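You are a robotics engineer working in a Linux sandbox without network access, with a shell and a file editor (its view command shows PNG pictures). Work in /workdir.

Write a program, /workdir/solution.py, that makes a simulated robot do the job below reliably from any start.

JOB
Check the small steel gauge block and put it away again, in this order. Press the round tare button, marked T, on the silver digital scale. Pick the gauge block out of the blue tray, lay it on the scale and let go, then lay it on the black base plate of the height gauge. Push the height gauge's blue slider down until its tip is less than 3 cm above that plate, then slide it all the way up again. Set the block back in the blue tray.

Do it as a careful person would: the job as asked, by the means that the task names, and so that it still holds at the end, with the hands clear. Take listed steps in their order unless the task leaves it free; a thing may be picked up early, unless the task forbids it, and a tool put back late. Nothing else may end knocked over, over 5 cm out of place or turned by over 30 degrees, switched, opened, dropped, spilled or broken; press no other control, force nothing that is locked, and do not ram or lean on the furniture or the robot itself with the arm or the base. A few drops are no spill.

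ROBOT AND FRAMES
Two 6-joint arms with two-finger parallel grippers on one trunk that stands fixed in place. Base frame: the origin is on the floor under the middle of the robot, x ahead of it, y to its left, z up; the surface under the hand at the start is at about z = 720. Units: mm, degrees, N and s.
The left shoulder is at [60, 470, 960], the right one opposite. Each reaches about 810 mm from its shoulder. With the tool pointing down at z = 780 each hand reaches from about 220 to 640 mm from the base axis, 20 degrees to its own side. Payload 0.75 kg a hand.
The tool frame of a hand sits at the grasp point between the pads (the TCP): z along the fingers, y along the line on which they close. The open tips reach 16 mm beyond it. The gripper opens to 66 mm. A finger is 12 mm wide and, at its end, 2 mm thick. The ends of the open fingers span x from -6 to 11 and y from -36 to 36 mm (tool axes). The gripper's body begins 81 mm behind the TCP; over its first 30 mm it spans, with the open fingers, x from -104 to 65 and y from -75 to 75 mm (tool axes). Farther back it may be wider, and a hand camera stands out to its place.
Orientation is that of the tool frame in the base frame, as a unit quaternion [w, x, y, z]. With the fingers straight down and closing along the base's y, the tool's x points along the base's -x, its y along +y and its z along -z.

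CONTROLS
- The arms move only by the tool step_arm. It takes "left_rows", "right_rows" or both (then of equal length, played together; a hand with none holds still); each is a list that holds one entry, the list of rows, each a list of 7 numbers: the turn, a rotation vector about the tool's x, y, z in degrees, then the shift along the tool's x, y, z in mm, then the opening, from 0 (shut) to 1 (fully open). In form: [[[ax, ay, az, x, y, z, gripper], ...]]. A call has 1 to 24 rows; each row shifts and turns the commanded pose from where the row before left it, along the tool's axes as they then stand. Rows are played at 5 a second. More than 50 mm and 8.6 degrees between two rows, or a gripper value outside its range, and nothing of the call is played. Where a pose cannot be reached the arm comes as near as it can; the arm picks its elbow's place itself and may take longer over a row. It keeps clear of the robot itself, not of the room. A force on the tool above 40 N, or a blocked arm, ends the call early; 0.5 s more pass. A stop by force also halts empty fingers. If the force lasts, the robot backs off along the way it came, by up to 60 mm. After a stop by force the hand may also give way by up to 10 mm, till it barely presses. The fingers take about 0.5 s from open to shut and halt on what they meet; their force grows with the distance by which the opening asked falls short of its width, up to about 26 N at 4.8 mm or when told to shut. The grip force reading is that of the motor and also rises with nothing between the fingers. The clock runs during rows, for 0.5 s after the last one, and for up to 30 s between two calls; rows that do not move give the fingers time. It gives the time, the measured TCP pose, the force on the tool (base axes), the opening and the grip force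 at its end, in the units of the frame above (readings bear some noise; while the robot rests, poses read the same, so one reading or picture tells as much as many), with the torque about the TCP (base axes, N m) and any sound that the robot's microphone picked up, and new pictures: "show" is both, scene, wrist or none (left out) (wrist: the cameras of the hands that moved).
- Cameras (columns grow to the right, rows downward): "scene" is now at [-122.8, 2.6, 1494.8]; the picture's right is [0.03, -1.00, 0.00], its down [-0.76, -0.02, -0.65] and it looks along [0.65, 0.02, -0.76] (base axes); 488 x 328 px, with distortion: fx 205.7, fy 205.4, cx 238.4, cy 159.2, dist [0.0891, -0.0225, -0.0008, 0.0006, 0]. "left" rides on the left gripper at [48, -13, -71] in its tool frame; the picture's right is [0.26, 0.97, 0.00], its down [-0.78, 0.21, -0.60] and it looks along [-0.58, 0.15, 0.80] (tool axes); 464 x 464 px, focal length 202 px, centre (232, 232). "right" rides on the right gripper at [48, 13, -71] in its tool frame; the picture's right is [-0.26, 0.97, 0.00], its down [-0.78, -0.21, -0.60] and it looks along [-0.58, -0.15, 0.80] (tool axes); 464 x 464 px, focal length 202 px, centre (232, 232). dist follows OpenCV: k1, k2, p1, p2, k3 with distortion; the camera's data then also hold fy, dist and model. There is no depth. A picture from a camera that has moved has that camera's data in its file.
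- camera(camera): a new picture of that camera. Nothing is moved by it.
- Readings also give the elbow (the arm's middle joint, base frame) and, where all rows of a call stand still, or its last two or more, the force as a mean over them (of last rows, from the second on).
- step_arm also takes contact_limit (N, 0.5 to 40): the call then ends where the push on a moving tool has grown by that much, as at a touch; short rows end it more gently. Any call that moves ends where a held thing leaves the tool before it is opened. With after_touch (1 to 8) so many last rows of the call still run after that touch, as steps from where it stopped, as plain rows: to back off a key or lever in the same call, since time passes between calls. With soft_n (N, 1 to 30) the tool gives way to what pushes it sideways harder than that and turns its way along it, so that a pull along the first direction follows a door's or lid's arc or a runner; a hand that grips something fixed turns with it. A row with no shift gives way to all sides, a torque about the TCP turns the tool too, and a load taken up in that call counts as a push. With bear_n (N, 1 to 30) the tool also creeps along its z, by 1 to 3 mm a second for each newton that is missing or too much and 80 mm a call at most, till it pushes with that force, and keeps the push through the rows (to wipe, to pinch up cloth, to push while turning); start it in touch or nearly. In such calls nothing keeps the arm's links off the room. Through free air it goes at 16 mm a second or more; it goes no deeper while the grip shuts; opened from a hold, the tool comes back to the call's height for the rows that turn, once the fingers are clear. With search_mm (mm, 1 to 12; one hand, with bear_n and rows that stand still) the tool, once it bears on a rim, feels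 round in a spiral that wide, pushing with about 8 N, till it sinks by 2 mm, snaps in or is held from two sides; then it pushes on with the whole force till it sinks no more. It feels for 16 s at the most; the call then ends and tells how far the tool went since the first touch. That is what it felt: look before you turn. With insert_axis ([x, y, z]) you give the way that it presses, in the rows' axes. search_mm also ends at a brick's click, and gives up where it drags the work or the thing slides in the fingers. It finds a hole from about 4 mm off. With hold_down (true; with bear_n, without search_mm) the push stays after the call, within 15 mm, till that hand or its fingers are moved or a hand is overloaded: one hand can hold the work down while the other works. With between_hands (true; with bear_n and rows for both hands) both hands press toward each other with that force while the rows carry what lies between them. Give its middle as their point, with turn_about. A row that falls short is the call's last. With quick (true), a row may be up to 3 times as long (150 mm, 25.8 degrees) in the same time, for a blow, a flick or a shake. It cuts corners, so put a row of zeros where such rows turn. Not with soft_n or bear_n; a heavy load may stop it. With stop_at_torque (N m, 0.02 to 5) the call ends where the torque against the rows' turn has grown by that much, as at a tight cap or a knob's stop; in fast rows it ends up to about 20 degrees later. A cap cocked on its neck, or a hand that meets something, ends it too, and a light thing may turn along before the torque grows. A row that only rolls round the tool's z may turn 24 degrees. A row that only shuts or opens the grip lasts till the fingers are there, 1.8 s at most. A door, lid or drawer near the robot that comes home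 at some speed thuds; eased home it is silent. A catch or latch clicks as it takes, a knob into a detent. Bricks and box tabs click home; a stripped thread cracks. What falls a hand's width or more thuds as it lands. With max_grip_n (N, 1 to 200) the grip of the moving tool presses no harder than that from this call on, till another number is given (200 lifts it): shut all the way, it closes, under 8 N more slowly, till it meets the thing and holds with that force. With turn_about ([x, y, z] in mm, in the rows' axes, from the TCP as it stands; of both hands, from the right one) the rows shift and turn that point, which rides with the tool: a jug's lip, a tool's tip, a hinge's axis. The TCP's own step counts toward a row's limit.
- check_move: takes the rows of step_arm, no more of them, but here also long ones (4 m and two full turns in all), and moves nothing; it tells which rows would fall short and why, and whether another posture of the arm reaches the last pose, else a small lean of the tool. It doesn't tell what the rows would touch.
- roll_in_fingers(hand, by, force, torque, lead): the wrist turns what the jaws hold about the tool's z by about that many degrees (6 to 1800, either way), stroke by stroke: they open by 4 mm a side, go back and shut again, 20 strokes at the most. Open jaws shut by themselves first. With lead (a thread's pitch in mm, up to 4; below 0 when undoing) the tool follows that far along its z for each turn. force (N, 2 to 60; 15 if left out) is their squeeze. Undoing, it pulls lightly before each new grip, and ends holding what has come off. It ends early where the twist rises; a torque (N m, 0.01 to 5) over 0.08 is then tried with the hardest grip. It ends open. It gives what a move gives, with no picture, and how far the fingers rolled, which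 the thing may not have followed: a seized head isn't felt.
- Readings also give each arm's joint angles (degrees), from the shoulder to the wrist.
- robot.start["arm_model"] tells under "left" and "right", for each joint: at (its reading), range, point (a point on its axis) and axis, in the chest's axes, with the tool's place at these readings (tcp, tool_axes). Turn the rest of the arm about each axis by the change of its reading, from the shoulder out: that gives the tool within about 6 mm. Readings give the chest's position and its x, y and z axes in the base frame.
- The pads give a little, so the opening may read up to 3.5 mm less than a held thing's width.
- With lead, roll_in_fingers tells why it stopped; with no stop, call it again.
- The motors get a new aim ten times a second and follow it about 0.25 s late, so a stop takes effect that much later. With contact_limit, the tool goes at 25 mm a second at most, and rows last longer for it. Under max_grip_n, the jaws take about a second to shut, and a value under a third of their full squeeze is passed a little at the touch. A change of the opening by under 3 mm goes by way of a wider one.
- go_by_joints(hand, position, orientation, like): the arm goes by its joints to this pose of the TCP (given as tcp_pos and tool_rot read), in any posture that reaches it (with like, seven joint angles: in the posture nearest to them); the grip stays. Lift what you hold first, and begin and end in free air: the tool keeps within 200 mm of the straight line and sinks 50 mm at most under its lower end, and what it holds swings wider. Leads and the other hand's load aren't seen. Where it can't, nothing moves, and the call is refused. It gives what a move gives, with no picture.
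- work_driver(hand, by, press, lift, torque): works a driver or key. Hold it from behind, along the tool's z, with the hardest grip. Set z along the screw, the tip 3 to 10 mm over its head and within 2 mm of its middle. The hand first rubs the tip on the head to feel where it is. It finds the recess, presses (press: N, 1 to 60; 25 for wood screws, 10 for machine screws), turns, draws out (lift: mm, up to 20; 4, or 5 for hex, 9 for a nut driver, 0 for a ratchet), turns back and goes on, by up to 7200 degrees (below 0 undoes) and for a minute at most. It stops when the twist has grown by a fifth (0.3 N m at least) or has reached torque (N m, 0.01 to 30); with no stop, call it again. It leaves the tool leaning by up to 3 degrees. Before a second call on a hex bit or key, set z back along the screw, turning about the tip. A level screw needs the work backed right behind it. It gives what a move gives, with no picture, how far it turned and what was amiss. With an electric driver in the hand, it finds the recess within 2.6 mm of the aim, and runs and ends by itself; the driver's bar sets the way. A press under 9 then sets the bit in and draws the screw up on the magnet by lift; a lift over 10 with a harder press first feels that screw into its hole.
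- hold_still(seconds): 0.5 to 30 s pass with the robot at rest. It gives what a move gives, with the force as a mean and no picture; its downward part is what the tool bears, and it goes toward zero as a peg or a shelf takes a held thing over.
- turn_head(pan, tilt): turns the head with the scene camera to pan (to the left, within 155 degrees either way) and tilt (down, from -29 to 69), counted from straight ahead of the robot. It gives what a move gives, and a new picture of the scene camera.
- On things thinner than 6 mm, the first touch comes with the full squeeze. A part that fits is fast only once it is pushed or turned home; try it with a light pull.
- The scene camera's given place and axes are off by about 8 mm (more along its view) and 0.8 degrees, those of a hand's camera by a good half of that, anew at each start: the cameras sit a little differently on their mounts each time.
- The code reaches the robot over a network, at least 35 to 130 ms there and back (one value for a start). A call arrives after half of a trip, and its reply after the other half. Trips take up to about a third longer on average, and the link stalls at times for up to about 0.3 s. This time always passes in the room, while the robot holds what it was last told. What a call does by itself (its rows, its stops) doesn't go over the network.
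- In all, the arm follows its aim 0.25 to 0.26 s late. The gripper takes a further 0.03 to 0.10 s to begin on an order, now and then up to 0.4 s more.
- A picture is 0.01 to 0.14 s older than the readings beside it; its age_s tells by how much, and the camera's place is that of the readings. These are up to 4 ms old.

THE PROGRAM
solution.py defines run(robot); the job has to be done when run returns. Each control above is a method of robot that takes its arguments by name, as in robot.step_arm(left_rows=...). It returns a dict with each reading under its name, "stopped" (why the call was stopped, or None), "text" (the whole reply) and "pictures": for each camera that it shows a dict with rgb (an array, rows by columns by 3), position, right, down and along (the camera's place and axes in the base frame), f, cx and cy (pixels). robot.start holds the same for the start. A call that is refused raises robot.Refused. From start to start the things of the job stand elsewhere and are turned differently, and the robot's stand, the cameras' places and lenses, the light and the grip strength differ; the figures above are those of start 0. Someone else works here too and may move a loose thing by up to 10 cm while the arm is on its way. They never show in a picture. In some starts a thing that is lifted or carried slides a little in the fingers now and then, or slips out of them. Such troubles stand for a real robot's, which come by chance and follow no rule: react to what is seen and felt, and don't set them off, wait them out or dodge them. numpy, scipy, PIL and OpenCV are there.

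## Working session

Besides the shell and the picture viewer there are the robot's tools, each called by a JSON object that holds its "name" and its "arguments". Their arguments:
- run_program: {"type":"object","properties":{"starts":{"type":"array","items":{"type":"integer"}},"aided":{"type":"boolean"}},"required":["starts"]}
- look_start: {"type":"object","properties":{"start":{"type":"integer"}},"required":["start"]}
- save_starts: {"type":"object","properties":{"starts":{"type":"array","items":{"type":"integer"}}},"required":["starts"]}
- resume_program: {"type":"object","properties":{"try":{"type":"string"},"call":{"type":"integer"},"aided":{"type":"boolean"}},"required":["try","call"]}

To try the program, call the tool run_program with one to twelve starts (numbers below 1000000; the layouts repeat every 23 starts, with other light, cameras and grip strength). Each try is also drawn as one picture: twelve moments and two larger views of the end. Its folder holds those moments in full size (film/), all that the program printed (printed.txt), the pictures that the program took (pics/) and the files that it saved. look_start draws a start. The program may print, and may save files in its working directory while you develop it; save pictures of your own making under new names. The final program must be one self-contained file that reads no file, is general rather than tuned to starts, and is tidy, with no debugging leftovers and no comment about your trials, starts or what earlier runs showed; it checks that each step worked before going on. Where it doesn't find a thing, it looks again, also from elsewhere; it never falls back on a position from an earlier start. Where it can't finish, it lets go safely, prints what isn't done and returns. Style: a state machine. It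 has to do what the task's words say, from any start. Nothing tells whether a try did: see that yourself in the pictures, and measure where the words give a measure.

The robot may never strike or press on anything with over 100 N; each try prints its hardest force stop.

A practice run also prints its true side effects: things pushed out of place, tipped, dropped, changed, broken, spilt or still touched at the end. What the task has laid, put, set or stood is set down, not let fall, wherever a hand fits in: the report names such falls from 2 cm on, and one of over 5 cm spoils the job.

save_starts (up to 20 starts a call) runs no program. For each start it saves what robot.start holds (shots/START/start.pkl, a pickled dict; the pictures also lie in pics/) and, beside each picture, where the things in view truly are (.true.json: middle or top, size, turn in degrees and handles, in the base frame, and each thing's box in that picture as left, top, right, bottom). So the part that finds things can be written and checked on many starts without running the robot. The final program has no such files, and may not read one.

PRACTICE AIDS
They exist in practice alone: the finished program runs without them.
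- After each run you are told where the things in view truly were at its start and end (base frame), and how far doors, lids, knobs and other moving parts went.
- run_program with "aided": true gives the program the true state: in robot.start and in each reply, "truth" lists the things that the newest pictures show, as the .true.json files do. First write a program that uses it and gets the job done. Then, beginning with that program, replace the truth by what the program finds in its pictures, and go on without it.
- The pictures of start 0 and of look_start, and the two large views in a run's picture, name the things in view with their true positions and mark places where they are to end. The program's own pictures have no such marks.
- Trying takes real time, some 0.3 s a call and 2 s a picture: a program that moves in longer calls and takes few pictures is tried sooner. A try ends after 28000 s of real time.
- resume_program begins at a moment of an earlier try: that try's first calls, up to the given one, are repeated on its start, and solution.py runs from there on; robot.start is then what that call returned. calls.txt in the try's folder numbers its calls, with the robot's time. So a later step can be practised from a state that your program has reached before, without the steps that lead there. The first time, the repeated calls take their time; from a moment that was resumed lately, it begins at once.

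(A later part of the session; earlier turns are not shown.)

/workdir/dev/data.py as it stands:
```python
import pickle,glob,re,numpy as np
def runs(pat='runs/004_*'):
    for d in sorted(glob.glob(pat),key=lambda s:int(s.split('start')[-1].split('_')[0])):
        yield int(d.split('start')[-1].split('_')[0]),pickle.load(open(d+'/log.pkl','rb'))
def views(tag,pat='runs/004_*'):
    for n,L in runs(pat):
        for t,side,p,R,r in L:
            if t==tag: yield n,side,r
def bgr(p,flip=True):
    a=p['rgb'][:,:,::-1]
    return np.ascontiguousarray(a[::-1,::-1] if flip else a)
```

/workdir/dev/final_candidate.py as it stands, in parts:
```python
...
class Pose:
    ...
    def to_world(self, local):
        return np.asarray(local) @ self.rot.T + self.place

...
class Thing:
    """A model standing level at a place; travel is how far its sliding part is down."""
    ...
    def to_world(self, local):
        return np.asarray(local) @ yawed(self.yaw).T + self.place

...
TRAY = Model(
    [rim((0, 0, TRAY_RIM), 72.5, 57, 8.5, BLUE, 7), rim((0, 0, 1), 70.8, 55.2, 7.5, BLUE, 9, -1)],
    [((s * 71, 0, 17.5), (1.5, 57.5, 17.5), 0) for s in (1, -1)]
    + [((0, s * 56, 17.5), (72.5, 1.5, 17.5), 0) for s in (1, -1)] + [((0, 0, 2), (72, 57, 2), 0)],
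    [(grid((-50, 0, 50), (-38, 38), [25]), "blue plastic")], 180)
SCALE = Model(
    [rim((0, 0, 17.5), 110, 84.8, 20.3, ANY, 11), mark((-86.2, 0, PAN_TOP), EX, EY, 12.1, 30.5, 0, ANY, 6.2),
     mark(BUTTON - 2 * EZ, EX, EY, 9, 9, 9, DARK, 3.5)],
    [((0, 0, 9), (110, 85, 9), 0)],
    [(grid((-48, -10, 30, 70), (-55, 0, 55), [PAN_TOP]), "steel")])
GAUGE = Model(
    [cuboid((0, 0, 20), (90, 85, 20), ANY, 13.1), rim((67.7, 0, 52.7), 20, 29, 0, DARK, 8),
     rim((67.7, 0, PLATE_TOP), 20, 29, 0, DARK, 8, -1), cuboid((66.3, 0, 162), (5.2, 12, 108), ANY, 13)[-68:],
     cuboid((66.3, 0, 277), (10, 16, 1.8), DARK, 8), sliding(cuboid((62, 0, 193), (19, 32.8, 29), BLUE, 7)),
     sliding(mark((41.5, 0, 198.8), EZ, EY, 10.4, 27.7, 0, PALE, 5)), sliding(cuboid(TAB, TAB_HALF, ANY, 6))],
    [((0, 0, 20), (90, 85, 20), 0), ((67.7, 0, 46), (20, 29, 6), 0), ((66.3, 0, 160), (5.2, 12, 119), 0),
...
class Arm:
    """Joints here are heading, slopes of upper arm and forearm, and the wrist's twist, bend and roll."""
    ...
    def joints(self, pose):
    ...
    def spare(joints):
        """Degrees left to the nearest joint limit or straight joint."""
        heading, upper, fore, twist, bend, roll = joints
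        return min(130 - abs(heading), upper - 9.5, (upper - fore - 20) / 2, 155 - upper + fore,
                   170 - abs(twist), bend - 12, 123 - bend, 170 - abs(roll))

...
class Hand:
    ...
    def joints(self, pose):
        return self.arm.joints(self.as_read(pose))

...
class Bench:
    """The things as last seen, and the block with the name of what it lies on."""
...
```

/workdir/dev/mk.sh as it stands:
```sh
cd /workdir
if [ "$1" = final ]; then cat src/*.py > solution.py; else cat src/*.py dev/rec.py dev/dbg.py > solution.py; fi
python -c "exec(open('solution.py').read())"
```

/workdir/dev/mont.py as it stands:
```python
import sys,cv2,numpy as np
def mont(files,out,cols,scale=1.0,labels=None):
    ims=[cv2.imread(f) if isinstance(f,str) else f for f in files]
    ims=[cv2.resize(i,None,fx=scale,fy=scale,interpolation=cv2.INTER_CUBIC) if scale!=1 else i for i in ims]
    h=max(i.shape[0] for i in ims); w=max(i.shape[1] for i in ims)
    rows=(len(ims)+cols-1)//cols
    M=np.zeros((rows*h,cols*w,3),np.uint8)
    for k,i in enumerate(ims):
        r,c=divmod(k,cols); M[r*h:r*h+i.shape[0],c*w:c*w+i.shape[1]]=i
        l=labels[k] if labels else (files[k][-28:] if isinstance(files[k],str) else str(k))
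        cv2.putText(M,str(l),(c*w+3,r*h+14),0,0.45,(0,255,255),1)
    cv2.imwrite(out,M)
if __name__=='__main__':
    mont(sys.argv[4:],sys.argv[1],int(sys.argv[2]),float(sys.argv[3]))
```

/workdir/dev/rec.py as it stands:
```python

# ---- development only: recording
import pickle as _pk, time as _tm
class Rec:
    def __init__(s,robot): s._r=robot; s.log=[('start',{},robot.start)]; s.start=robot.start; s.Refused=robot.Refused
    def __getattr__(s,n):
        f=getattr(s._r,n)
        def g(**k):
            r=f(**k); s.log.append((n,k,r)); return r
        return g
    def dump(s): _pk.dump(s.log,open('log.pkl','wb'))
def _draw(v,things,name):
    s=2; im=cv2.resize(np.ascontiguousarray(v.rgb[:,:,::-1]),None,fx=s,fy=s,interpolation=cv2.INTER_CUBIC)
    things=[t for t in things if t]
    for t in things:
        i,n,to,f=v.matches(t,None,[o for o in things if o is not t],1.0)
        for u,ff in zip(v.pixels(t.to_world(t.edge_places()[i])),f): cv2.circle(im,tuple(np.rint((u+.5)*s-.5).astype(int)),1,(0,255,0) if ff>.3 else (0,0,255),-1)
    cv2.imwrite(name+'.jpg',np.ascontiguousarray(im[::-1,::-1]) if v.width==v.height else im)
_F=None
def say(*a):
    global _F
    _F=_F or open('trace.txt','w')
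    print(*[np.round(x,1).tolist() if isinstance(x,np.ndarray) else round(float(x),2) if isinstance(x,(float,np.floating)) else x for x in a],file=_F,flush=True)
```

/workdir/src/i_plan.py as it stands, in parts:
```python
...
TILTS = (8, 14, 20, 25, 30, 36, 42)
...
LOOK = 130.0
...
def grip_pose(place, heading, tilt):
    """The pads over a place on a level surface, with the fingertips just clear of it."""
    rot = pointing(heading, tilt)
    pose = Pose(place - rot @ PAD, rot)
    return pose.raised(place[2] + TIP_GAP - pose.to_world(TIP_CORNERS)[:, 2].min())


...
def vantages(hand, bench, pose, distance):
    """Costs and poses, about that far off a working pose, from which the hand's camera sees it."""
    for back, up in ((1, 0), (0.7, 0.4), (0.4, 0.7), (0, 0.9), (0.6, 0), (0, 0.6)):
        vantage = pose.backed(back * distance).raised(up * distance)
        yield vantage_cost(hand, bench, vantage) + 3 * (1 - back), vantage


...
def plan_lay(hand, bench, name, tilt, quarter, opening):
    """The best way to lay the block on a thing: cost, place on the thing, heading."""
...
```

{"name": "run_program", "arguments": {"starts": [230,232,235,237,238,240,242,243,244,246,249,250]}}

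```text
start 230: the program ran to its end; ended at 356 s after 225 calls; force stops 0; side effects: none; picture: runs/043_start230/film.png
truly, at the start (base frame, mm): digital scale tare button middle [432.0, -85.0, 739.0], slid to -0.0 (shut 0.0, open 2.0); gauge block middle [398.0, 150.0, 728.0], turned -90.0 degrees; digital scale pan top [536.0, -30.0, 738.0], turned -90.0 degrees; height gauge plate top [566.0, 250.0, 760.0], turned -90.0 degrees; gauge slider middle [653.0, 247.0, 908.0], slid to 1.5 (shut 0.0, open 90.0); parts tray top [398.0, 150.0, 724.0], turned 0.0 degrees; parts tray middle [398.0, 150.0, 737.0], turned 0.0 degrees; digital scale middle [518.0, -30.0, 729.0], turned -90.0 degrees
truly, at the end (base frame, mm): digital scale tare button middle [432.0, -85.0, 739.0], slid to -0.0 (shut 0.0, open 2.0); gauge block middle [400.0, 148.0, 728.0], turned -90.0 degrees; digital scale pan top [536.0, -30.0, 738.0], turned -90.0 degrees; height gauge plate top [566.0, 250.0, 760.0], turned -90.0 degrees; gauge slider middle [653.0, 247.0, 909.0], slid to 0.1 (shut 0.0, open 90.0); parts tray top [398.0, 150.0, 724.0], turned 0.0 degrees; milled part middle [306.0, 873.0, 1007.0], turned -90.0 degrees; wiping cloth middle [555.0, 530.0, 730.0], turned -87.0 degrees
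truly, parts that move: digital scale tare button slides from 0 (shut) to 2 (open) mm: -0 at the start, -0 to 2 on the way, -0 at the end; gauge slider slides from 0 (shut) to 90 (open) mm: 1.5 at the start, -0 to 73.3 on the way, 0.1 at the end
Could not pick up the block: the block was not where it had been.
Could not slide the slider up: the slider is still 2 mm down.
The job is done.

start 232: the program ran to its end; ended at 232 s after 165 calls; force stops 0; side effects: none; picture: runs/043_start232/film.png
truly, at the start (base frame, mm): digital scale tare button middle [450.0, -35.0, 739.0], slid to -0.0 (shut 0.0, open 2.0); gauge block middle [416.0, 200.0, 728.0], turned -90.0 degrees; digital scale pan top [554.0, 20.0, 738.0], turned -90.0 degrees; height gauge plate top [584.0, 300.0, 760.0], turned -90.0 degrees; gauge slider middle [671.0, 297.0, 908.0], slid to 1.5 (shut 0.0, open 90.0); parts tray top [416.0, 200.0, 724.0], turned 0.0 degrees; parts tray middle [416.0, 200.0, 737.0], turned 0.0 degrees; digital scale middle [536.0, 20.0, 729.0], turned -90.0 degrees
truly, at the end (base frame, mm): digital scale tare button middle [450.0, -35.0, 739.0], slid to -0.0 (shut 0.0, open 2.0); gauge block middle [412.0, 200.0, 728.0], turned -90.0 degrees; digital scale pan top [554.0, 20.0, 738.0], turned -90.0 degrees; height gauge plate top [586.0, 302.0, 760.0], turned -89.0 degrees; gauge slider middle [673.0, 301.0, 909.0], slid to 0.1 (shut 0.0, open 90.0); parts tray top [416.0, 200.0, 724.0], turned 0.0 degrees
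truly, parts that move: digital scale tare button slides from 0 (shut) to 2 (open) mm: -0 at the start, -0 to 2 on the way, -0 at the end; gauge slider slides from 0 (shut) to 90 (open) mm: 1.5 at the start, -0 to 82.7 on the way, 0.1 at the end
The job is done.

start 235: the program ran to its end; ended at 276 s after 184 calls; force stops 0; side effects: none; picture: runs/043_start235/film.png
truly, at the start (base frame, mm): digital scale tare button middle [322.0, -371.0, 739.0], slid to -0.0 (shut 0.0, open 2.0); gauge block middle [464.0, -181.0, 728.0], turned -135.0 degrees; digital scale pan top [434.0, -406.0, 738.0], turned -135.0 degrees; height gauge plate top [653.0, -229.0, 760.0], turned -135.0 degrees; gauge slider middle [713.0, -293.0, 908.0], slid to 1.5 (shut 0.0, open 90.0); parts tray top [464.0, -181.0, 724.0], turned -45.0 degrees; milled part middle [735.0, 571.0, 946.0], turned -135.0 degrees; digital scale middle [421.0, -393.0, 729.0], turned -135.0 degrees; milled part middle [819.0, 486.0, 976.0], turned -135.0 degrees
truly, at the end (base frame, mm): digital scale tare button middle [322.0, -371.0, 739.0], slid to -0.0 (shut 0.0, open 2.0); gauge block middle [463.0, -186.0, 728.0], turned -136.0 degrees; digital scale pan top [434.0, -406.0, 738.0], turned -135.0 degrees; height gauge plate top [653.0, -229.0, 760.0], turned -135.0 degrees; gauge slider middle [713.0, -293.0, 909.0], slid to 0.0 (shut 0.0, open 90.0); parts tray top [464.0, -181.0, 724.0], turned -45.0 degrees; digital scale middle [421.0, -393.0, 729.0], turned -135.0 degrees; aluminium blank middle [474.0, -595.0, 732.0], turned -132.0 degrees
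truly, parts that move: digital scale tare button slides from 0 (shut) to 2 (open) mm: -0 at the start, -0 to 2 on the way, -0 at the end; gauge slider slides from 0 (shut) to 90 (open) mm: 1.5 at the start, -0 to 79.7 on the way, 0 at the end
Could not pick up the block: the block slipped out of the fingers.
The job is done.

start 237: the program ran to its end; ended at 248 s after 169 calls; force stops 0; side effects: none; picture: runs/043_start237/film.png
truly, at the start (base frame, mm): digital scale tare button middle [334.0, -187.0, 739.0], slid to -0.0 (shut 0.0, open 2.0); gauge block middle [300.0, 48.0, 728.0], turned -90.0 degrees; digital scale pan top [438.0, -132.0, 738.0], turned -90.0 degrees; height gauge plate top [468.0, 148.0, 760.0], turned -90.0 degrees; gauge slider middle [555.0, 145.0, 908.0], slid to 1.5 (shut 0.0, open 90.0); parts tray top [300.0, 48.0, 724.0], turned 0.0 degrees; parts tray middle [300.0, 48.0, 737.0], turned 0.0 degrees; digital scale middle [420.0, -132.0, 729.0], turned -90.0 degrees; height gauge middle [495.0, 148.0, 858.0], turned -90.0 degrees
truly, at the end (base frame, mm): digital scale tare button middle [334.0, -187.0, 739.0], slid to -0.0 (shut 0.0, open 2.0); gauge block middle [299.0, 53.0, 728.0], turned -89.0 degrees; digital scale pan top [438.0, -132.0, 738.0], turned -90.0 degrees; height gauge plate top [468.0, 148.0, 760.0], turned -90.0 degrees; gauge slider middle [555.0, 145.0, 909.0], slid to 0.1 (shut 0.0, open 90.0); parts tray top [300.0, 48.0, 724.0], turned 0.0 degrees; milled part middle [256.0, 823.0, 1007.0], turned -90.0 degrees; wiping cloth middle [505.0, 480.0, 730.0], turned -87.0 degrees; milled part middle [136.0, 823.0, 976.0], turned -90.0 degrees
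truly, parts that move: digital scale tare button slides from 0 (shut) to 2 (open) mm: -0 at the start, -0 to 2 on the way, -0 at the end; gauge slider slides from 0 (shut) to 90 (open) mm: 1.5 at the start, -0 to 75.4 on the way, 0.1 at the end
The job is done.

start 238: the program ran to its end; ended at 295 s after 210 calls; force stops 0; side effects: none; picture: runs/043_start238/film.png
truly, at the start (base frame, mm): digital scale tare button middle [384.0, -156.0, 739.0], slid to -0.0 (shut 0.0, open 2.0); gauge block middle [350.0, 79.0, 728.0], turned -90.0 degrees; digital scale pan top [488.0, -101.0, 738.0], turned -90.0 degrees; height gauge plate top [518.0, 179.0, 760.0], turned -90.0 degrees; gauge slider middle [605.0, 176.0, 908.0], slid to 1.5 (shut 0.0, open 90.0); parts tray top [350.0, 79.0, 724.0], turned 0.0 degrees; parts tray middle [350.0, 79.0, 737.0], turned 0.0 degrees; digital scale middle [470.0, -101.0, 729.0], turned -90.0 degrees; height gauge middle [545.0, 179.0, 858.0], turned -90.0 degrees
truly, at the end (base frame, mm): digital scale tare button middle [384.0, -156.0, 739.0], slid to -0.0 (shut 0.0, open 2.0); gauge block middle [331.0, 80.0, 728.0], turned -91.0 degrees; digital scale pan top [488.0, -101.0, 738.0], turned -90.0 degrees; height gauge plate top [518.0, 179.0, 760.0], turned -90.0 degrees; gauge slider middle [605.0, 176.0, 909.0], slid to 0.0 (shut 0.0, open 90.0); parts tray top [350.0, 79.0, 724.0], turned 0.0 degrees
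truly, parts that move: digital scale tare button slides from 0 (shut) to 2 (open) mm: -0 at the start, -0 to 2 on the way, -0 at the end; gauge slider slides from 0 (shut) to 90 (open) mm: 1.5 at the start, -0 to 79.6 on the way, 0 at the end
Could not pick up the block: the block was not where it had been.
The job is done.

start 240: the program ran to its end; ended at 227 s after 158 calls; force stops 0; side effects: none; picture: runs/043_start240/film.png
truly, at the start (base frame, mm): digital scale tare button middle [443.0, 170.0, 739.0], slid to -0.0 (shut 0.0, open 2.0); gauge block middle [253.0, 313.0, 728.0], turned -45.0 degrees; digital scale pan top [478.0, 283.0, 738.0], turned -45.0 degrees; height gauge plate top [301.0, 502.0, 760.0], turned -45.0 degrees; gauge slider middle [365.0, 561.0, 908.0], slid to 1.5 (shut 0.0, open 90.0); parts tray top [253.0, 313.0, 724.0], turned 45.0 degrees; parts tray middle [253.0, 313.0, 737.0], turned 45.0 degrees; height gauge middle [320.0, 521.0, 858.0], turned -45.0 degrees
truly, at the end (base frame, mm): gauge block middle [250.0, 309.0, 728.0], turned -44.0 degrees; digital scale pan top [478.0, 283.0, 738.0], turned -45.0 degrees; height gauge plate top [301.0, 502.0, 760.0], turned -45.0 degrees; gauge slider middle [365.0, 562.0, 909.0], slid to 0.1 (shut 0.0, open 90.0); parts tray top [253.0, 313.0, 724.0], turned 45.0 degrees; height gauge middle [320.0, 521.0, 858.0], turned -45.0 degrees; parts tray middle [253.0, 313.0, 737.0], turned 45.0 degrees; chip brush middle [525.0, 500.0, 728.0], turned -39.0 degrees; digital scale middle [465.0, 270.0, 729.0], turned -45.0 degrees
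truly, parts that move: digital scale tare button slides from 0 (shut) to 2 (open) mm: -0 at the start, -0 to 2 on the way, -0 at the end; gauge slider slides from 0 (shut) to 90 (open) mm: 1.5 at the start, -0 to 71.8 on the way, 0.1 at the end
The job is done.

start 242: the program ran to its end; ended at 241 s after 169 calls; force stops 0; side effects: none; picture: runs/043_start242/film.png
truly, at the start (base frame, mm): digital scale tare button middle [434.0, 65.0, 739.0], slid to -0.0 (shut 0.0, open 2.0); gauge block middle [400.0, 300.0, 728.0], turned -90.0 degrees; digital scale pan top [538.0, 120.0, 738.0], turned -90.0 degrees; height gauge plate top [568.0, 400.0, 760.0], turned -90.0 degrees; gauge slider middle [655.0, 397.0, 908.0], slid to 1.5 (shut 0.0, open 90.0); parts tray top [400.0, 300.0, 724.0], turned 0.0 degrees; parts tray middle [400.0, 300.0, 737.0], turned 0.0 degrees; height gauge middle [595.0, 400.0, 858.0], turned -90.0 degrees
truly, at the end (base frame, mm): gauge block middle [412.0, 302.0, 728.0], turned 90.0 degrees; digital scale pan top [538.0, 120.0, 738.0], turned -90.0 degrees; height gauge plate top [568.0, 400.0, 760.0], turned -90.0 degrees; gauge slider middle [655.0, 397.0, 909.0], slid to 0.1 (shut 0.0, open 90.0); parts tray top [400.0, 300.0, 724.0], turned 0.0 degrees; parts tray middle [400.0, 300.0, 737.0], turned 0.0 degrees
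truly, parts that move: digital scale tare button slides from 0 (shut) to 2 (open) mm: -0 at the start, -0 to 2 on the way, -0 at the end; gauge slider slides from 0 (shut) to 90 (open) mm: 1.5 at the start, -0 to 72.5 on the way, 0.1 at the end
The job is done.

start 243: the program ran to its end; ended at 291 s after 202 calls; force stops 0; side effects: none; picture: runs/043_start243/film.png
truly, at the start (base frame, mm): digital scale tare button middle [384.0, 94.0, 739.0], slid to -0.0 (shut 0.0, open 2.0); gauge block middle [350.0, 329.0, 728.0], turned -90.0 degrees; digital scale pan top [488.0, 149.0, 738.0], turned -90.0 degrees; height gauge plate top [518.0, 429.0, 760.0], turned -90.0 degrees; gauge slider middle [605.0, 426.0, 908.0], slid to 1.5 (shut 0.0, open 90.0); parts tray top [350.0, 329.0, 724.0], turned 0.0 degrees; parts tray middle [350.0, 329.0, 737.0], turned 0.0 degrees; height gauge middle [545.0, 429.0, 858.0], turned -90.0 degrees; digital scale middle [470.0, 149.0, 729.0], turned -90.0 degrees
truly, at the end (base frame, mm): gauge block middle [395.0, 328.0, 728.0], turned -91.0 degrees; digital scale pan top [488.0, 149.0, 738.0], turned -90.0 degrees; height gauge plate top [518.0, 429.0, 760.0], turned -90.0 degrees; gauge slider middle [605.0, 426.0, 909.0], slid to 0.1 (shut 0.0, open 90.0); parts tray top [350.0, 329.0, 724.0], turned 0.0 degrees; parts tray middle [350.0, 329.0, 737.0], turned 0.0 degrees; height gauge middle [545.0, 429.0, 858.0], turned -90.0 degrees
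truly, parts that move: digital scale tare button slides from 0 (shut) to 2 (open) mm: -0 at the start, -0 to 2 on the way, -0 at the end; gauge slider slides from 0 (shut) to 90 (open) mm: 1.5 at the start, -0 to 74.9 on the way, 0.1 at the end
Could not pick up the block: the block was not where it had been.
Could not slide the slider up: the slider is still 4 mm down.
The job is done.

start 244: the program ran to its end; ended at 265 s after 179 calls; force stops 0; side effects: none; picture: runs/043_start244/film.png
truly, at the start (base frame, mm): digital scale tare button middle [245.0, -156.0, 739.0], slid to -0.0 (shut 0.0, open 2.0); gauge block middle [387.0, 34.0, 728.0], turned -135.0 degrees; digital scale pan top [358.0, -191.0, 738.0], turned -135.0 degrees; height gauge plate top [577.0, -14.0, 760.0], turned -135.0 degrees; gauge slider middle [636.0, -78.0, 908.0], slid to 1.5 (shut 0.0, open 90.0); parts tray top [387.0, 34.0, 724.0], turned -45.0 degrees; digital scale middle [345.0, -178.0, 729.0], turned -135.0 degrees; parts tray middle [387.0, 34.0, 737.0], turned -45.0 degrees; aluminium blank middle [398.0, -380.0, 732.0], turned -132.0 degrees; chip brush middle [575.0, -238.0, 728.0], turned -129.0 degrees
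truly, at the end (base frame, mm): digital scale tare button middle [245.0, -156.0, 739.0], slid to -0.0 (shut 0.0, open 2.0); gauge block middle [381.0, 32.0, 728.0], turned -135.0 degrees; digital scale pan top [358.0, -191.0, 738.0], turned -135.0 degrees; height gauge plate top [577.0, -14.0, 760.0], turned -135.0 degrees; gauge slider middle [636.0, -78.0, 909.0], slid to 0.1 (shut 0.0, open 90.0); parts tray top [387.0, 34.0, 724.0], turned -45.0 degrees; milled part middle [317.0, -546.0, 732.0], turned -139.0 degrees; aluminium blank middle [398.0, -380.0, 732.0], turned -132.0 degrees
truly, parts that move: digital scale tare button slides from 0 (shut) to 2 (open) mm: -0 at the start, -0 to 2 on the way, -0 at the end; gauge slider slides from 0 (shut) to 90 (open) mm: 1.5 at the start, -0 to 75.2 on the way, 0.1 at the end
The job is done.

start 246: the program ran to its end; ended at 270 s after 176 calls; force stops 0; side effects: gauge block on the floor; picture: runs/043_start246/film.png
truly, at the start (base frame, mm): digital scale tare button middle [250.0, -151.0, 739.0], slid to -0.0 (shut 0.0, open 2.0); gauge block middle [392.0, 39.0, 728.0], turned -135.0 degrees; digital scale pan top [363.0, -186.0, 738.0], turned -135.0 degrees; height gauge plate top [582.0, -9.0, 760.0], turned -135.0 degrees; gauge slider middle [641.0, -73.0, 908.0], slid to 1.5 (shut 0.0, open 90.0); parts tray top [392.0, 39.0, 724.0], turned -45.0 degrees; digital scale middle [350.0, -173.0, 729.0], turned -135.0 degrees; parts tray middle [392.0, 39.0, 737.0], turned -45.0 degrees; aluminium blank middle [403.0, -375.0, 732.0], turned -132.0 degrees
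truly, at the end (base frame, mm): gauge block middle [379.0, 440.0, 4.0], turned -108.0 degrees; digital scale pan top [363.0, -186.0, 738.0], turned -135.0 degrees; height gauge plate top [582.0, -9.0, 760.0], turned -135.0 degrees; gauge slider middle [641.0, -73.0, 908.0], slid to 1.5 (shut 0.0, open 90.0); parts tray top [392.0, 39.0, 724.0], turned -45.0 degrees; milled part middle [322.0, -541.0, 732.0], turned -139.0 degrees; aluminium blank middle [403.0, -375.0, 732.0], turned -132.0 degrees
truly, parts that move: digital scale tare button slides from 0 (shut) to 2 (open) mm: -0 at the start, -0 to 2 on the way, -0 at the end; gauge slider slides from 0 (shut) to 90 (open) mm: 1.5 at the start, 1.5 to 1.5 on the way, 1.5 at the end
Could not lay the block down: no hand can get at scale.
Could not lay the block down: no hand can get at scale.
Could not lay the block down: no hand can get at scale.
Could not lay the block down: no hand can get at scale.
Could not lay the block down: no hand can get at scale.
Could not lay the block down: no hand can get at scale.
Could not lay the block down: no hand can get at scale.
Could not lay the block down: no hand can get at scale.
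Could not lay the block down: no hand can get at scale.
Could not lay the block down: no hand can get at scale.
Not done: lay the block on the scale; lay the block on the base plate; push the slider down; slide the slider up; set the block back in the tray; check that the slider has stayed up; take the hands away.

start 249: the program ran to its end; ended at 215 s after 159 calls; force stops 0; side effects: none; picture: runs/043_start249/film.png
truly, at the start (base frame, mm): digital scale tare button middle [384.0, 35.0, 739.0], slid to -0.0 (shut 0.0, open 2.0); gauge block middle [350.0, 270.0, 728.0], turned -90.0 degrees; digital scale pan top [488.0, 90.0, 738.0], turned -90.0 degrees; height gauge plate top [518.0, 370.0, 760.0], turned -90.0 degrees; gauge slider middle [605.0, 367.0, 908.0], slid to 1.5 (shut 0.0, open 90.0); parts tray top [350.0, 270.0, 724.0], turned 0.0 degrees; parts tray middle [350.0, 270.0, 737.0], turned 0.0 degrees; height gauge middle [545.0, 370.0, 858.0], turned -90.0 degrees; wiping cloth middle [555.0, 580.0, 730.0], turned -87.0 degrees; digital scale middle [470.0, 90.0, 729.0], turned -90.0 degrees
truly, at the end (base frame, mm): gauge block middle [373.0, 268.0, 728.0], turned -90.0 degrees; digital scale pan top [488.0, 90.0, 738.0], turned -90.0 degrees; height gauge plate top [518.0, 370.0, 760.0], turned -90.0 degrees; gauge slider middle [605.0, 367.0, 909.0], slid to 0.3 (shut 0.0, open 90.0); parts tray top [350.0, 270.0, 724.0], turned 0.0 degrees; parts tray middle [350.0, 270.0, 737.0], turned 0.0 degrees; height gauge middle [545.0, 370.0, 858.0], turned -90.0 degrees
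truly, parts that move: digital scale tare button slides from 0 (shut) to 2 (open) mm: -0 at the start, -0 to 2 on the way, -0 at the end; gauge slider slides from 0 (shut) to 90 (open) mm: 1.5 at the start, -0 to 77.2 on the way, 0.3 at the end
The job is done.

start 250: the program ran to its end; ended at 213 s after 162 calls; force stops 0; side effects: none; picture: runs/043_start250/film.png
truly, at the start (base frame, mm): gauge block middle [290.0, 200.0, 728.0], turned -90.0 degrees; digital scale pan top [428.0, 20.0, 738.0], turned -90.0 degrees; height gauge plate top [458.0, 300.0, 760.0], turned -90.0 degrees; gauge slider middle [545.0, 297.0, 908.0], slid to 1.5 (shut 0.0, open 90.0); parts tray top [290.0, 200.0, 724.0], turned 0.0 degrees; height gauge middle [485.0, 300.0, 858.0], turned -90.0 degrees; parts tray middle [290.0, 200.0, 737.0], turned 0.0 degrees; milled part middle [650.0, -260.0, 732.0], turned -94.0 degrees
truly, at the end (base frame, mm): gauge block middle [295.0, 199.0, 728.0], turned -90.0 degrees; digital scale pan top [428.0, 20.0, 738.0], turned -90.0 degrees; height gauge plate top [458.0, 300.0, 760.0], turned -90.0 degrees; gauge slider middle [545.0, 297.0, 909.0], slid to 0.1 (shut 0.0, open 90.0); parts tray top [290.0, 200.0, 724.0], turned 0.0 degrees; height gauge middle [485.0, 300.0, 858.0], turned -90.0 degrees
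truly, parts that move: gauge slider slides from 0 (shut) to 90 (open) mm: 1.5 at the start, -0 to 77.6 on the way, 0.1 at the end; digital scale tare button slides from 0 (shut) to 2 (open) mm: -0 at the start, -0 to 2 on the way, -0 at the end
The job is done.
```

View /workdir/runs/043_start246/film.png

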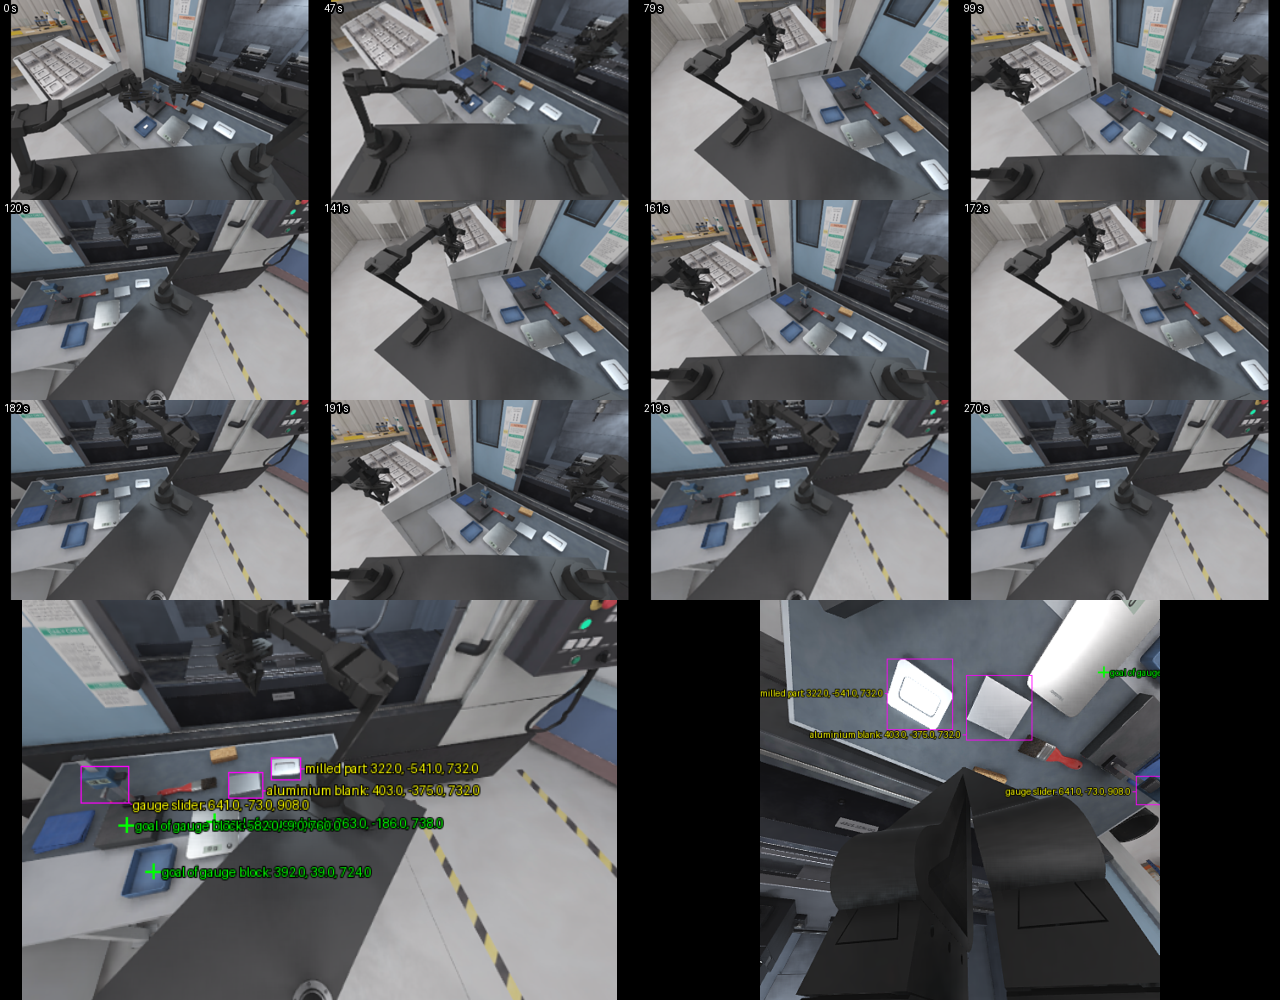

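```bash
cd /workdir; ls runs/043_start246 runs/043_start246/pics | head -60 | tr '\n' ' '; echo; sed -n '38,62p' runs/043_start246/calls.txt | cut -c1-130; tail -5 runs/043_start246/calls.txt | cut -c1-160; sh dev/mk.sh
```

```text
runs/043_start246: calls.txt film film.png pics printed.txt solution.py  runs/043_start246/pics: 000_left.json 000_left.png 000_right.json 000_right.png 000_scene.json 000_scene.png 002_left.json 002_left.png 005_right.json 005_right.png 006_scene.json 006_scene.png 009_right.json 009_right.png 013_right.json 013_right.png 017_right.json 017_right.png 031_left.json 031_left.png 035_left.json 035_left.png 038_left.json 038_left.png 042_left.json 042_left.png 055_scene.json 055_scene.png 057_scene.json 057_scene.png 059_scene.json 059_scene.png 060_scene.json 060_scene.png 061_scene.json 061_scene.png 062_scene.json 062_scene.png 063_scene.json 063_scene.png 064_scene.json 064_scene.png 066_scene.json 066_scene.png 067_scene.json 067_scene.png 068_scene.json 068_scene.png 069_scene.json 069_scene.png 070_scene.json 
38 59.3 s step_arm
39 60.9 s step_arm
40 62.6 s step_arm
41 63.8 s step_arm
42 69.1 s step_arm
43 70.0 s step_arm
44 71.1 s turn_head
45 72.9 s step_arm
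46 74.0 s turn_head
47 75.8 s step_arm
48 76.8 s turn_head
49 78.9 s turn_head
50 81.3 s turn_head
51 83.4 s turn_head
52 85.7 s turn_head
53 88.7 s turn_head
54 90.5 s step_arm
55 92.1 s turn_head
56 94.2 s turn_head
57 96.6 s turn_head
58 98.6 s turn_head
59 101.0 s turn_head
60 104.0 s turn_head
61 105.9 s step_arm
62 107.6 s turn_head
172 263.9 s step_arm
173 264.8 s step_arm
174 266.4 s step_arm
175 267.9 s step_arm
176 270.3 s step_arm
```

{"name": "run_program", "arguments": {"starts": [246]}}

```text
start 246: the program ran to its end; ended at 241 s after 172 calls; force stops 0; side effects: none; picture: runs/044_start246/film.png
truly, at the start (base frame, mm): digital scale tare button middle [250.0, -151.0, 739.0], slid to -0.0 (shut 0.0, open 2.0); gauge block middle [392.0, 39.0, 728.0], turned -135.0 degrees; digital scale pan top [363.0, -186.0, 738.0], turned -135.0 degrees; height gauge plate top [582.0, -9.0, 760.0], turned -135.0 degrees; gauge slider middle [641.0, -73.0, 908.0], slid to 1.5 (shut 0.0, open 90.0); parts tray top [392.0, 39.0, 724.0], turned -45.0 degrees; digital scale middle [350.0, -173.0, 729.0], turned -135.0 degrees; parts tray middle [392.0, 39.0, 737.0], turned -45.0 degrees; aluminium blank middle [403.0, -375.0, 732.0], turned -132.0 degrees
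truly, at the end (base frame, mm): gauge block middle [424.0, 6.0, 728.0], turned -135.0 degrees; digital scale pan top [363.0, -186.0, 738.0], turned -135.0 degrees; height gauge plate top [582.0, -9.0, 760.0], turned -135.0 degrees; gauge slider middle [641.0, -73.0, 909.0], slid to 0.1 (shut 0.0, open 90.0); parts tray top [393.0, 39.0, 724.0], turned -45.0 degrees; milled part middle [322.0, -541.0, 732.0], turned -139.0 degrees; aluminium blank middle [403.0, -375.0, 732.0], turned -132.0 degrees; milled part middle [664.0, 713.0, 946.0], turned -135.0 degrees
truly, parts that move: digital scale tare button slides from 0 (shut) to 2 (open) mm: -0 at the start, -0 to 2 on the way, -0 at the end; gauge slider slides from 0 (shut) to 90 (open) mm: 1.5 at the start, -0 to 76.1 on the way, 0.1 at the end
The job is done.
```

```bash
cd /workdir; grep -v '^   #' runs/044_start246/trace.txt | awk '/== check 2/{exit} 1' | cut -c1-120; cat dev/lib.py | head -40
```

```text
== find 0 call 0
  01ov OK tray 0.65 0.77 [394.0, 37.5, 720.0] -45.22 0.0 lv [0.0, 0.0, 0.0]  0.7s
  02ov OK scale 0.61 0.96 [349.3, -175.4, 720.0] -46.01 0.0 lv [0.0, 0.0, 0.0]  0.6s
  03ov OK gauge 0.49 0.72 [605.1, -31.4, 720.0] -44.76 1.78 lv [0.0, 0.0, 0.0]  0.8s
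== tare 1 call 5
  plan_press right 120.0 30 0.1s
  04sv OK scale 0.64 0.74 [341.8, -170.1, 720.0] -37.99 0.0 lv [3.9, -0.4, 7.0]  0.2s
  05tr OK scale 0.63 0.65 [345.4, -163.5, 720.0] -37.31 0.0 lv [3.4, 0.1, 3.6]  0.1s
  06tr OK scale 0.6 0.58 [345.2, -163.3, 720.0] -37.38 0.0 lv [3.1, 0.2, 2.9]  0.1s
  sink 2.0 miss [0.1, -0.7, -1.1]
== pick 2 call 24
== seek_block 2 call 24
  07sv OK tray 0.57 0.66 [398.3, 46.2, 720.0] -44.16 0.0 lv [-3.3, -1.8, 1.5]  0.2s
  08sb OK 0 0.56 0.75 [396.3, 48.1, 724.0] 136.11 0.0 lv [-3.3, -1.8, 1.5] tray 2.5s
  carry 2.77 left 25 2 44.0
  09sv OK tray 0.58 0.62 [399.0, 44.5, 720.0] -44.01 0.0 lv [-3.3, -1.6, 4.2]  0.3s
  10fb OK 0 0.69 0.75 [397.6, 46.3, 724.0] 136.44 0.0 lv [-3.2, -1.6, 3.5] tray 0.1s
  11fb OK 0 0.69 0.75 [395.5, 45.4, 724.0] 136.71 0.0 lv [-3.2, -1.3, 3.5] tray 0.1s
  12fb OK 0 0.69 0.75 [396.4, 45.1, 724.0] 136.58 0.0 lv [-3.2, -1.1, 3.8] tray 0.1s
  sink None miss [-0.6, 1.3, -0.6]
== lay 2 call 42
  13sv OK scale 0.69 0.71 [356.9, -167.1, 720.0] -44.27 0.0 lv [-3.6, -2.3, 4.9]  0.2s
  14tr OK scale 0.62 0.17 [355.2, -166.6, 720.0] -43.44 0.0 lv [-3.5, -2.2, 4.7]  0.1s
  sink 6.0 miss [-0.5, -2.7, 1.3]
import sys,glob,os; sys.path.insert(0,'/workdir/dev'); os.chdir('/workdir')
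for f in sorted(glob.glob('/workdir/src/*.py')): exec(compile(open(f).read(),f,'exec'))
from data import *
from mont import mont
import time
def draw(v,things,level=None,s=2,flip=True):
    im=cv2.resize(np.ascontiguousarray(v.rgb[:,:,::-1]),None,fx=s,fy=s,interpolation=cv2.INTER_CUBIC)
    m=cv2.resize((~v.clear).astype(np.uint8),None,fx=s,fy=s,interpolation=0)>0; im[m,2]=np.minimum(im[m,2],215)+40
    for t in things:
        i,n,to,f=v.matches(t,level,[o for o in things if o is not t],1.0)
        for u,ff in zip(v.pixels(t.to_world(t.edge_places()[i]),level),f): cv2.circle(im,tuple(np.rint((u+.5)*s-.5).astype(int)),1,(0,255,0) if ff>.3 else (0,0,255),-1)
    return np.ascontiguousarray(im[::-1,::-1]) if flip else im
def truths(r):
    b=[t for t in r['truth'] if t['name']=='gauge block'][0]; yaw=b['yaw']+90; c=np.array(b['centre']); R=yawed(yaw)
    return {k:Thing(m,*(c+R@v)[:2],yaw) for k,m,v in(('tray',TRAY,(0,0,0)),('scale',SCALE,(120,-180,0)),('gauge',GAUGE,(195,100,0)))}
def dec(e):
    if e is None: return None
    m=MODELS[e[0]] if e[0] in MODELS else (BLOCK_LIES+list(LEANING.values()))[e[0]]
    return Thing(m,e[1],e[2],e[4],e[3],e[5])
def load(pat,kinds=None,tags=None):
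    for d in sorted(glob.glob('/workdir/runs/'+pat)):
        if not os.path.exists(d+'/views.pkl'): continue
        for r in pickle.load(open(d+'/views.pkl','rb')):
            if (kinds and r['tag'][-2:] not in kinds) or (tags and r['tag'] not in tags): continue
            r['name']=os.path.basename(d).replace('start','')+'/'+r['tag']; yield r
def mk(r):
    h,w=r['rgb'].shape[:2]; clear=np.unpackbits(r['clear'])[:h*w].reshape(h,w)>0
    v=View(dict(rgb=r['rgb'],f=r['f'],cx=r['centre'][0]+.5,cy=r['centre'][1]+.5),r['rot'],r['eye'],r['pivot'],~clear); v.level=r['level'].copy()
    b=Bench(); b.things={k:dec(e) for k,e in r['things'].items()}; b.block=dec(r['block']); b.support=r['support']
    return v,b
def sheet(ims,cols,out='/workdir/v/m.jpg',names=None):
    ims=[i.copy() for i in ims]
    for i,n in zip(ims,names or []): cv2.putText(i,n,(3,14),0,0.5,(0,255,255),1)
    H=max(i.shape[0] for i in ims);W=max(i.shape[1] for i in ims)
    ims=[np.pad(i,((0,H-i.shape[0]),(0,W-i.shape[1]),(0,0))) for i in ims]
    while len(ims)%cols: ims.append(np.zeros_like(ims[0]))
    cv2.imwrite(out,np.vstack([np.hstack(ims[i:i+cols]) for i in range(0,len(ims),cols)]))
def plan_vantage(h,B,pose,d): return cheapest(vantages(h,B,pose,d),'a place to look from')[1]
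```

```bash
cd /workdir; cat > dev/mclay.py <<'EOF'
from lib import *
class FH(Hand):
    def __init__(s,side,lv):
        s.side=side; s.arm=Arm(side); s.level=np.array(lv,float); s.mishaps=[]; s.opening=66; s.laden=False; s.sight={}
        class M: eye=np.array([48,-13 if side=='left' else 13,-71.])
        s.mount=M
if __name__=='__main__':
    B=Bench(); B.things=dict(tray=Thing(TRAY,398.3,46.2,-44.2),scale=Thing(SCALE,345.2,-163.3,-37.4),gauge=Thing(GAUGE,605,-31,-44.8))
    for sc in (Thing(SCALE,345.2,-163.3,-37.4),Thing(SCALE,349.3,-175.4,-46),Thing(SCALE,357,-167,-44.3)):
      B.things['scale']=sc
      for lv in ([-3.3,-1.8,1.5],[-3.3,-1.6,4.2],[-3.2,-1.1,3.8],[0,0,0]):
        h=FH('left',lv)
        print(sc.place[:2],lv,[(t,round(plan_lay(h,B,'scale',t,2,44)[0],1)) for t in TILTS[1:]])
    h=FH('left',[-3.3,-1.8,1.5]); B.things['scale']=Thing(SCALE,345.2,-163.3,-37.4)
    for t in TILTS[2:]:
        c,spot,hd=plan_lay(h,B,'scale',t,2,44)
        if spot is None: continue
        p=grip_pose(B.things['scale'].to_world(spot),hd,t)
        print(t,round(c,1),spot,round(hd),h.joints(p).round(),round(h.arm.spare(h.joints(p)),1),[(round(c,1),round(h.arm.spare(h.joints(v)),1)) for c,v in vantages(h,B,p,LOOK)])
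EOF
cd dev; python mclay.py
```

```text
[ 345.2 -163.3] [-3.3, -1.8, 1.5] [(14, inf), (20, inf), (25, np.float64(2.1)), (30, np.float64(1.2)), (36, np.float64(0.8)), (42, np.float64(0.5))]
[ 345.2 -163.3] [-3.3, -1.6, 4.2] [(14, inf), (20, inf), (25, np.float64(2.2)), (30, np.float64(1.3)), (36, np.float64(0.9)), (42, np.float64(0.5))]
[ 345.2 -163.3] [-3.2, -1.1, 3.8] [(14, inf), (20, inf), (25, np.float64(2.1)), (30, np.float64(1.2)), (36, np.float64(0.8)), (42, np.float64(0.5))]
[ 345.2 -163.3] [0, 0, 0] [(14, inf), (20, np.float64(2.6)), (25, np.float64(1.5)), (30, np.float64(1.0)), (36, np.float64(0.5)), (42, np.float64(0.7))]
[ 349.3 -175.4] [-3.3, -1.8, 1.5] [(14, inf), (20, inf), (25, inf), (30, np.float64(2.5)), (36, np.float64(1.2)), (42, np.float64(0.9))]
[ 349.3 -175.4] [-3.3, -1.6, 4.2] [(14, inf), (20, inf), (25, inf), (30, np.float64(2.5)), (36, np.float64(1.2)), (42, np.float64(0.9))]
[ 349.3 -175.4] [-3.2, -1.1, 3.8] [(14, inf), (20, inf), (25, inf), (30, np.float64(2.4)), (36, np.float64(1.2)), (42, np.float64(0.9))]
[ 349.3 -175.4] [0, 0, 0] [(14, inf), (20, inf), (25, np.float64(3.0)), (30, np.float64(1.5)), (36, np.float64(0.9)), (42, np.float64(0.8))]
[ 357. -167.] [-3.3, -1.8, 1.5] [(14, inf), (20, inf), (25, np.float64(4.2)), (30, np.float64(2.0)), (36, np.float64(1.0)), (42, np.float64(0.9))]
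[ 357. -167.] [-3.3, -1.6, 4.2] [(14, inf), (20, inf), (25, np.float64(4.3)), (30, np.float64(2.1)), (36, np.float64(1.1)), (42, np.float64(0.9))]
[ 357. -167.] [-3.2, -1.1, 3.8] [(14, inf), (20, inf), (25, np.float64(4.0)), (30, np.float64(2.0)), (36, np.float64(1.0)), (42, np.float64(0.9))]
[ 357. -167.] [0, 0, 0] [(14, inf), (20, inf), (25, np.float64(2.3)), (30, np.float64(1.2)), (36, np.float64(0.8)), (42, np.float64(0.7))]
25 2.1 [-26.  47.  18.] -66 [-63.  16. -19.  -2.  49.   4.] 6.5 [(np.float64(0.0), np.float64(18.6)), (np.float64(0.9), np.float64(14.4)), (np.float64(1.8), np.float64(10.2)), (np.float64(4.1), np.float64(4.7)), (np.float64(1.2), np.float64(15.5)), (np.float64(3.4), np.float64(6.7))]
30 1.2 [-26.   23.5  18. ] -66 [-65.  17. -22.  -1.  42.   1.] 7.7 [(np.float64(0.0), np.float64(22.1)), (np.float64(0.9), np.float64(17.8)), (np.float64(1.8), np.float64(13.4)), (np.float64(3.3), np.float64(7.4)), (np.float64(1.2), np.float64(18.3)), (np.float64(3.0), np.float64(8.9))]
36 0.8 [-26.   0.  18.] -66 [-67.  18. -25.   1.  33.  -2.] 8.7 [(np.float64(0.0), np.float64(18.1)), (np.float64(0.9), np.float64(21.4)), (np.float64(1.8), np.float64(16.8)), (np.float64(3.0), np.float64(10.3)), (np.float64(1.2), np.float64(17.4)), (np.float64(3.0), np.float64(11.5))]
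42 0.5 [-4.  23.5 18. ] -66 [-64.  19. -29.  -4.  23.   5.] 9.6 [(np.float64(0.5), np.float64(6.4)), (np.float64(0.9), np.float64(13.3)), (np.float64(1.8), np.float64(18.8)), (np.float64(3.0), np.float64(13.2)), (np.float64(1.6), np.float64(6.6)), (np.float64(3.0), np.float64(14.1))]
```

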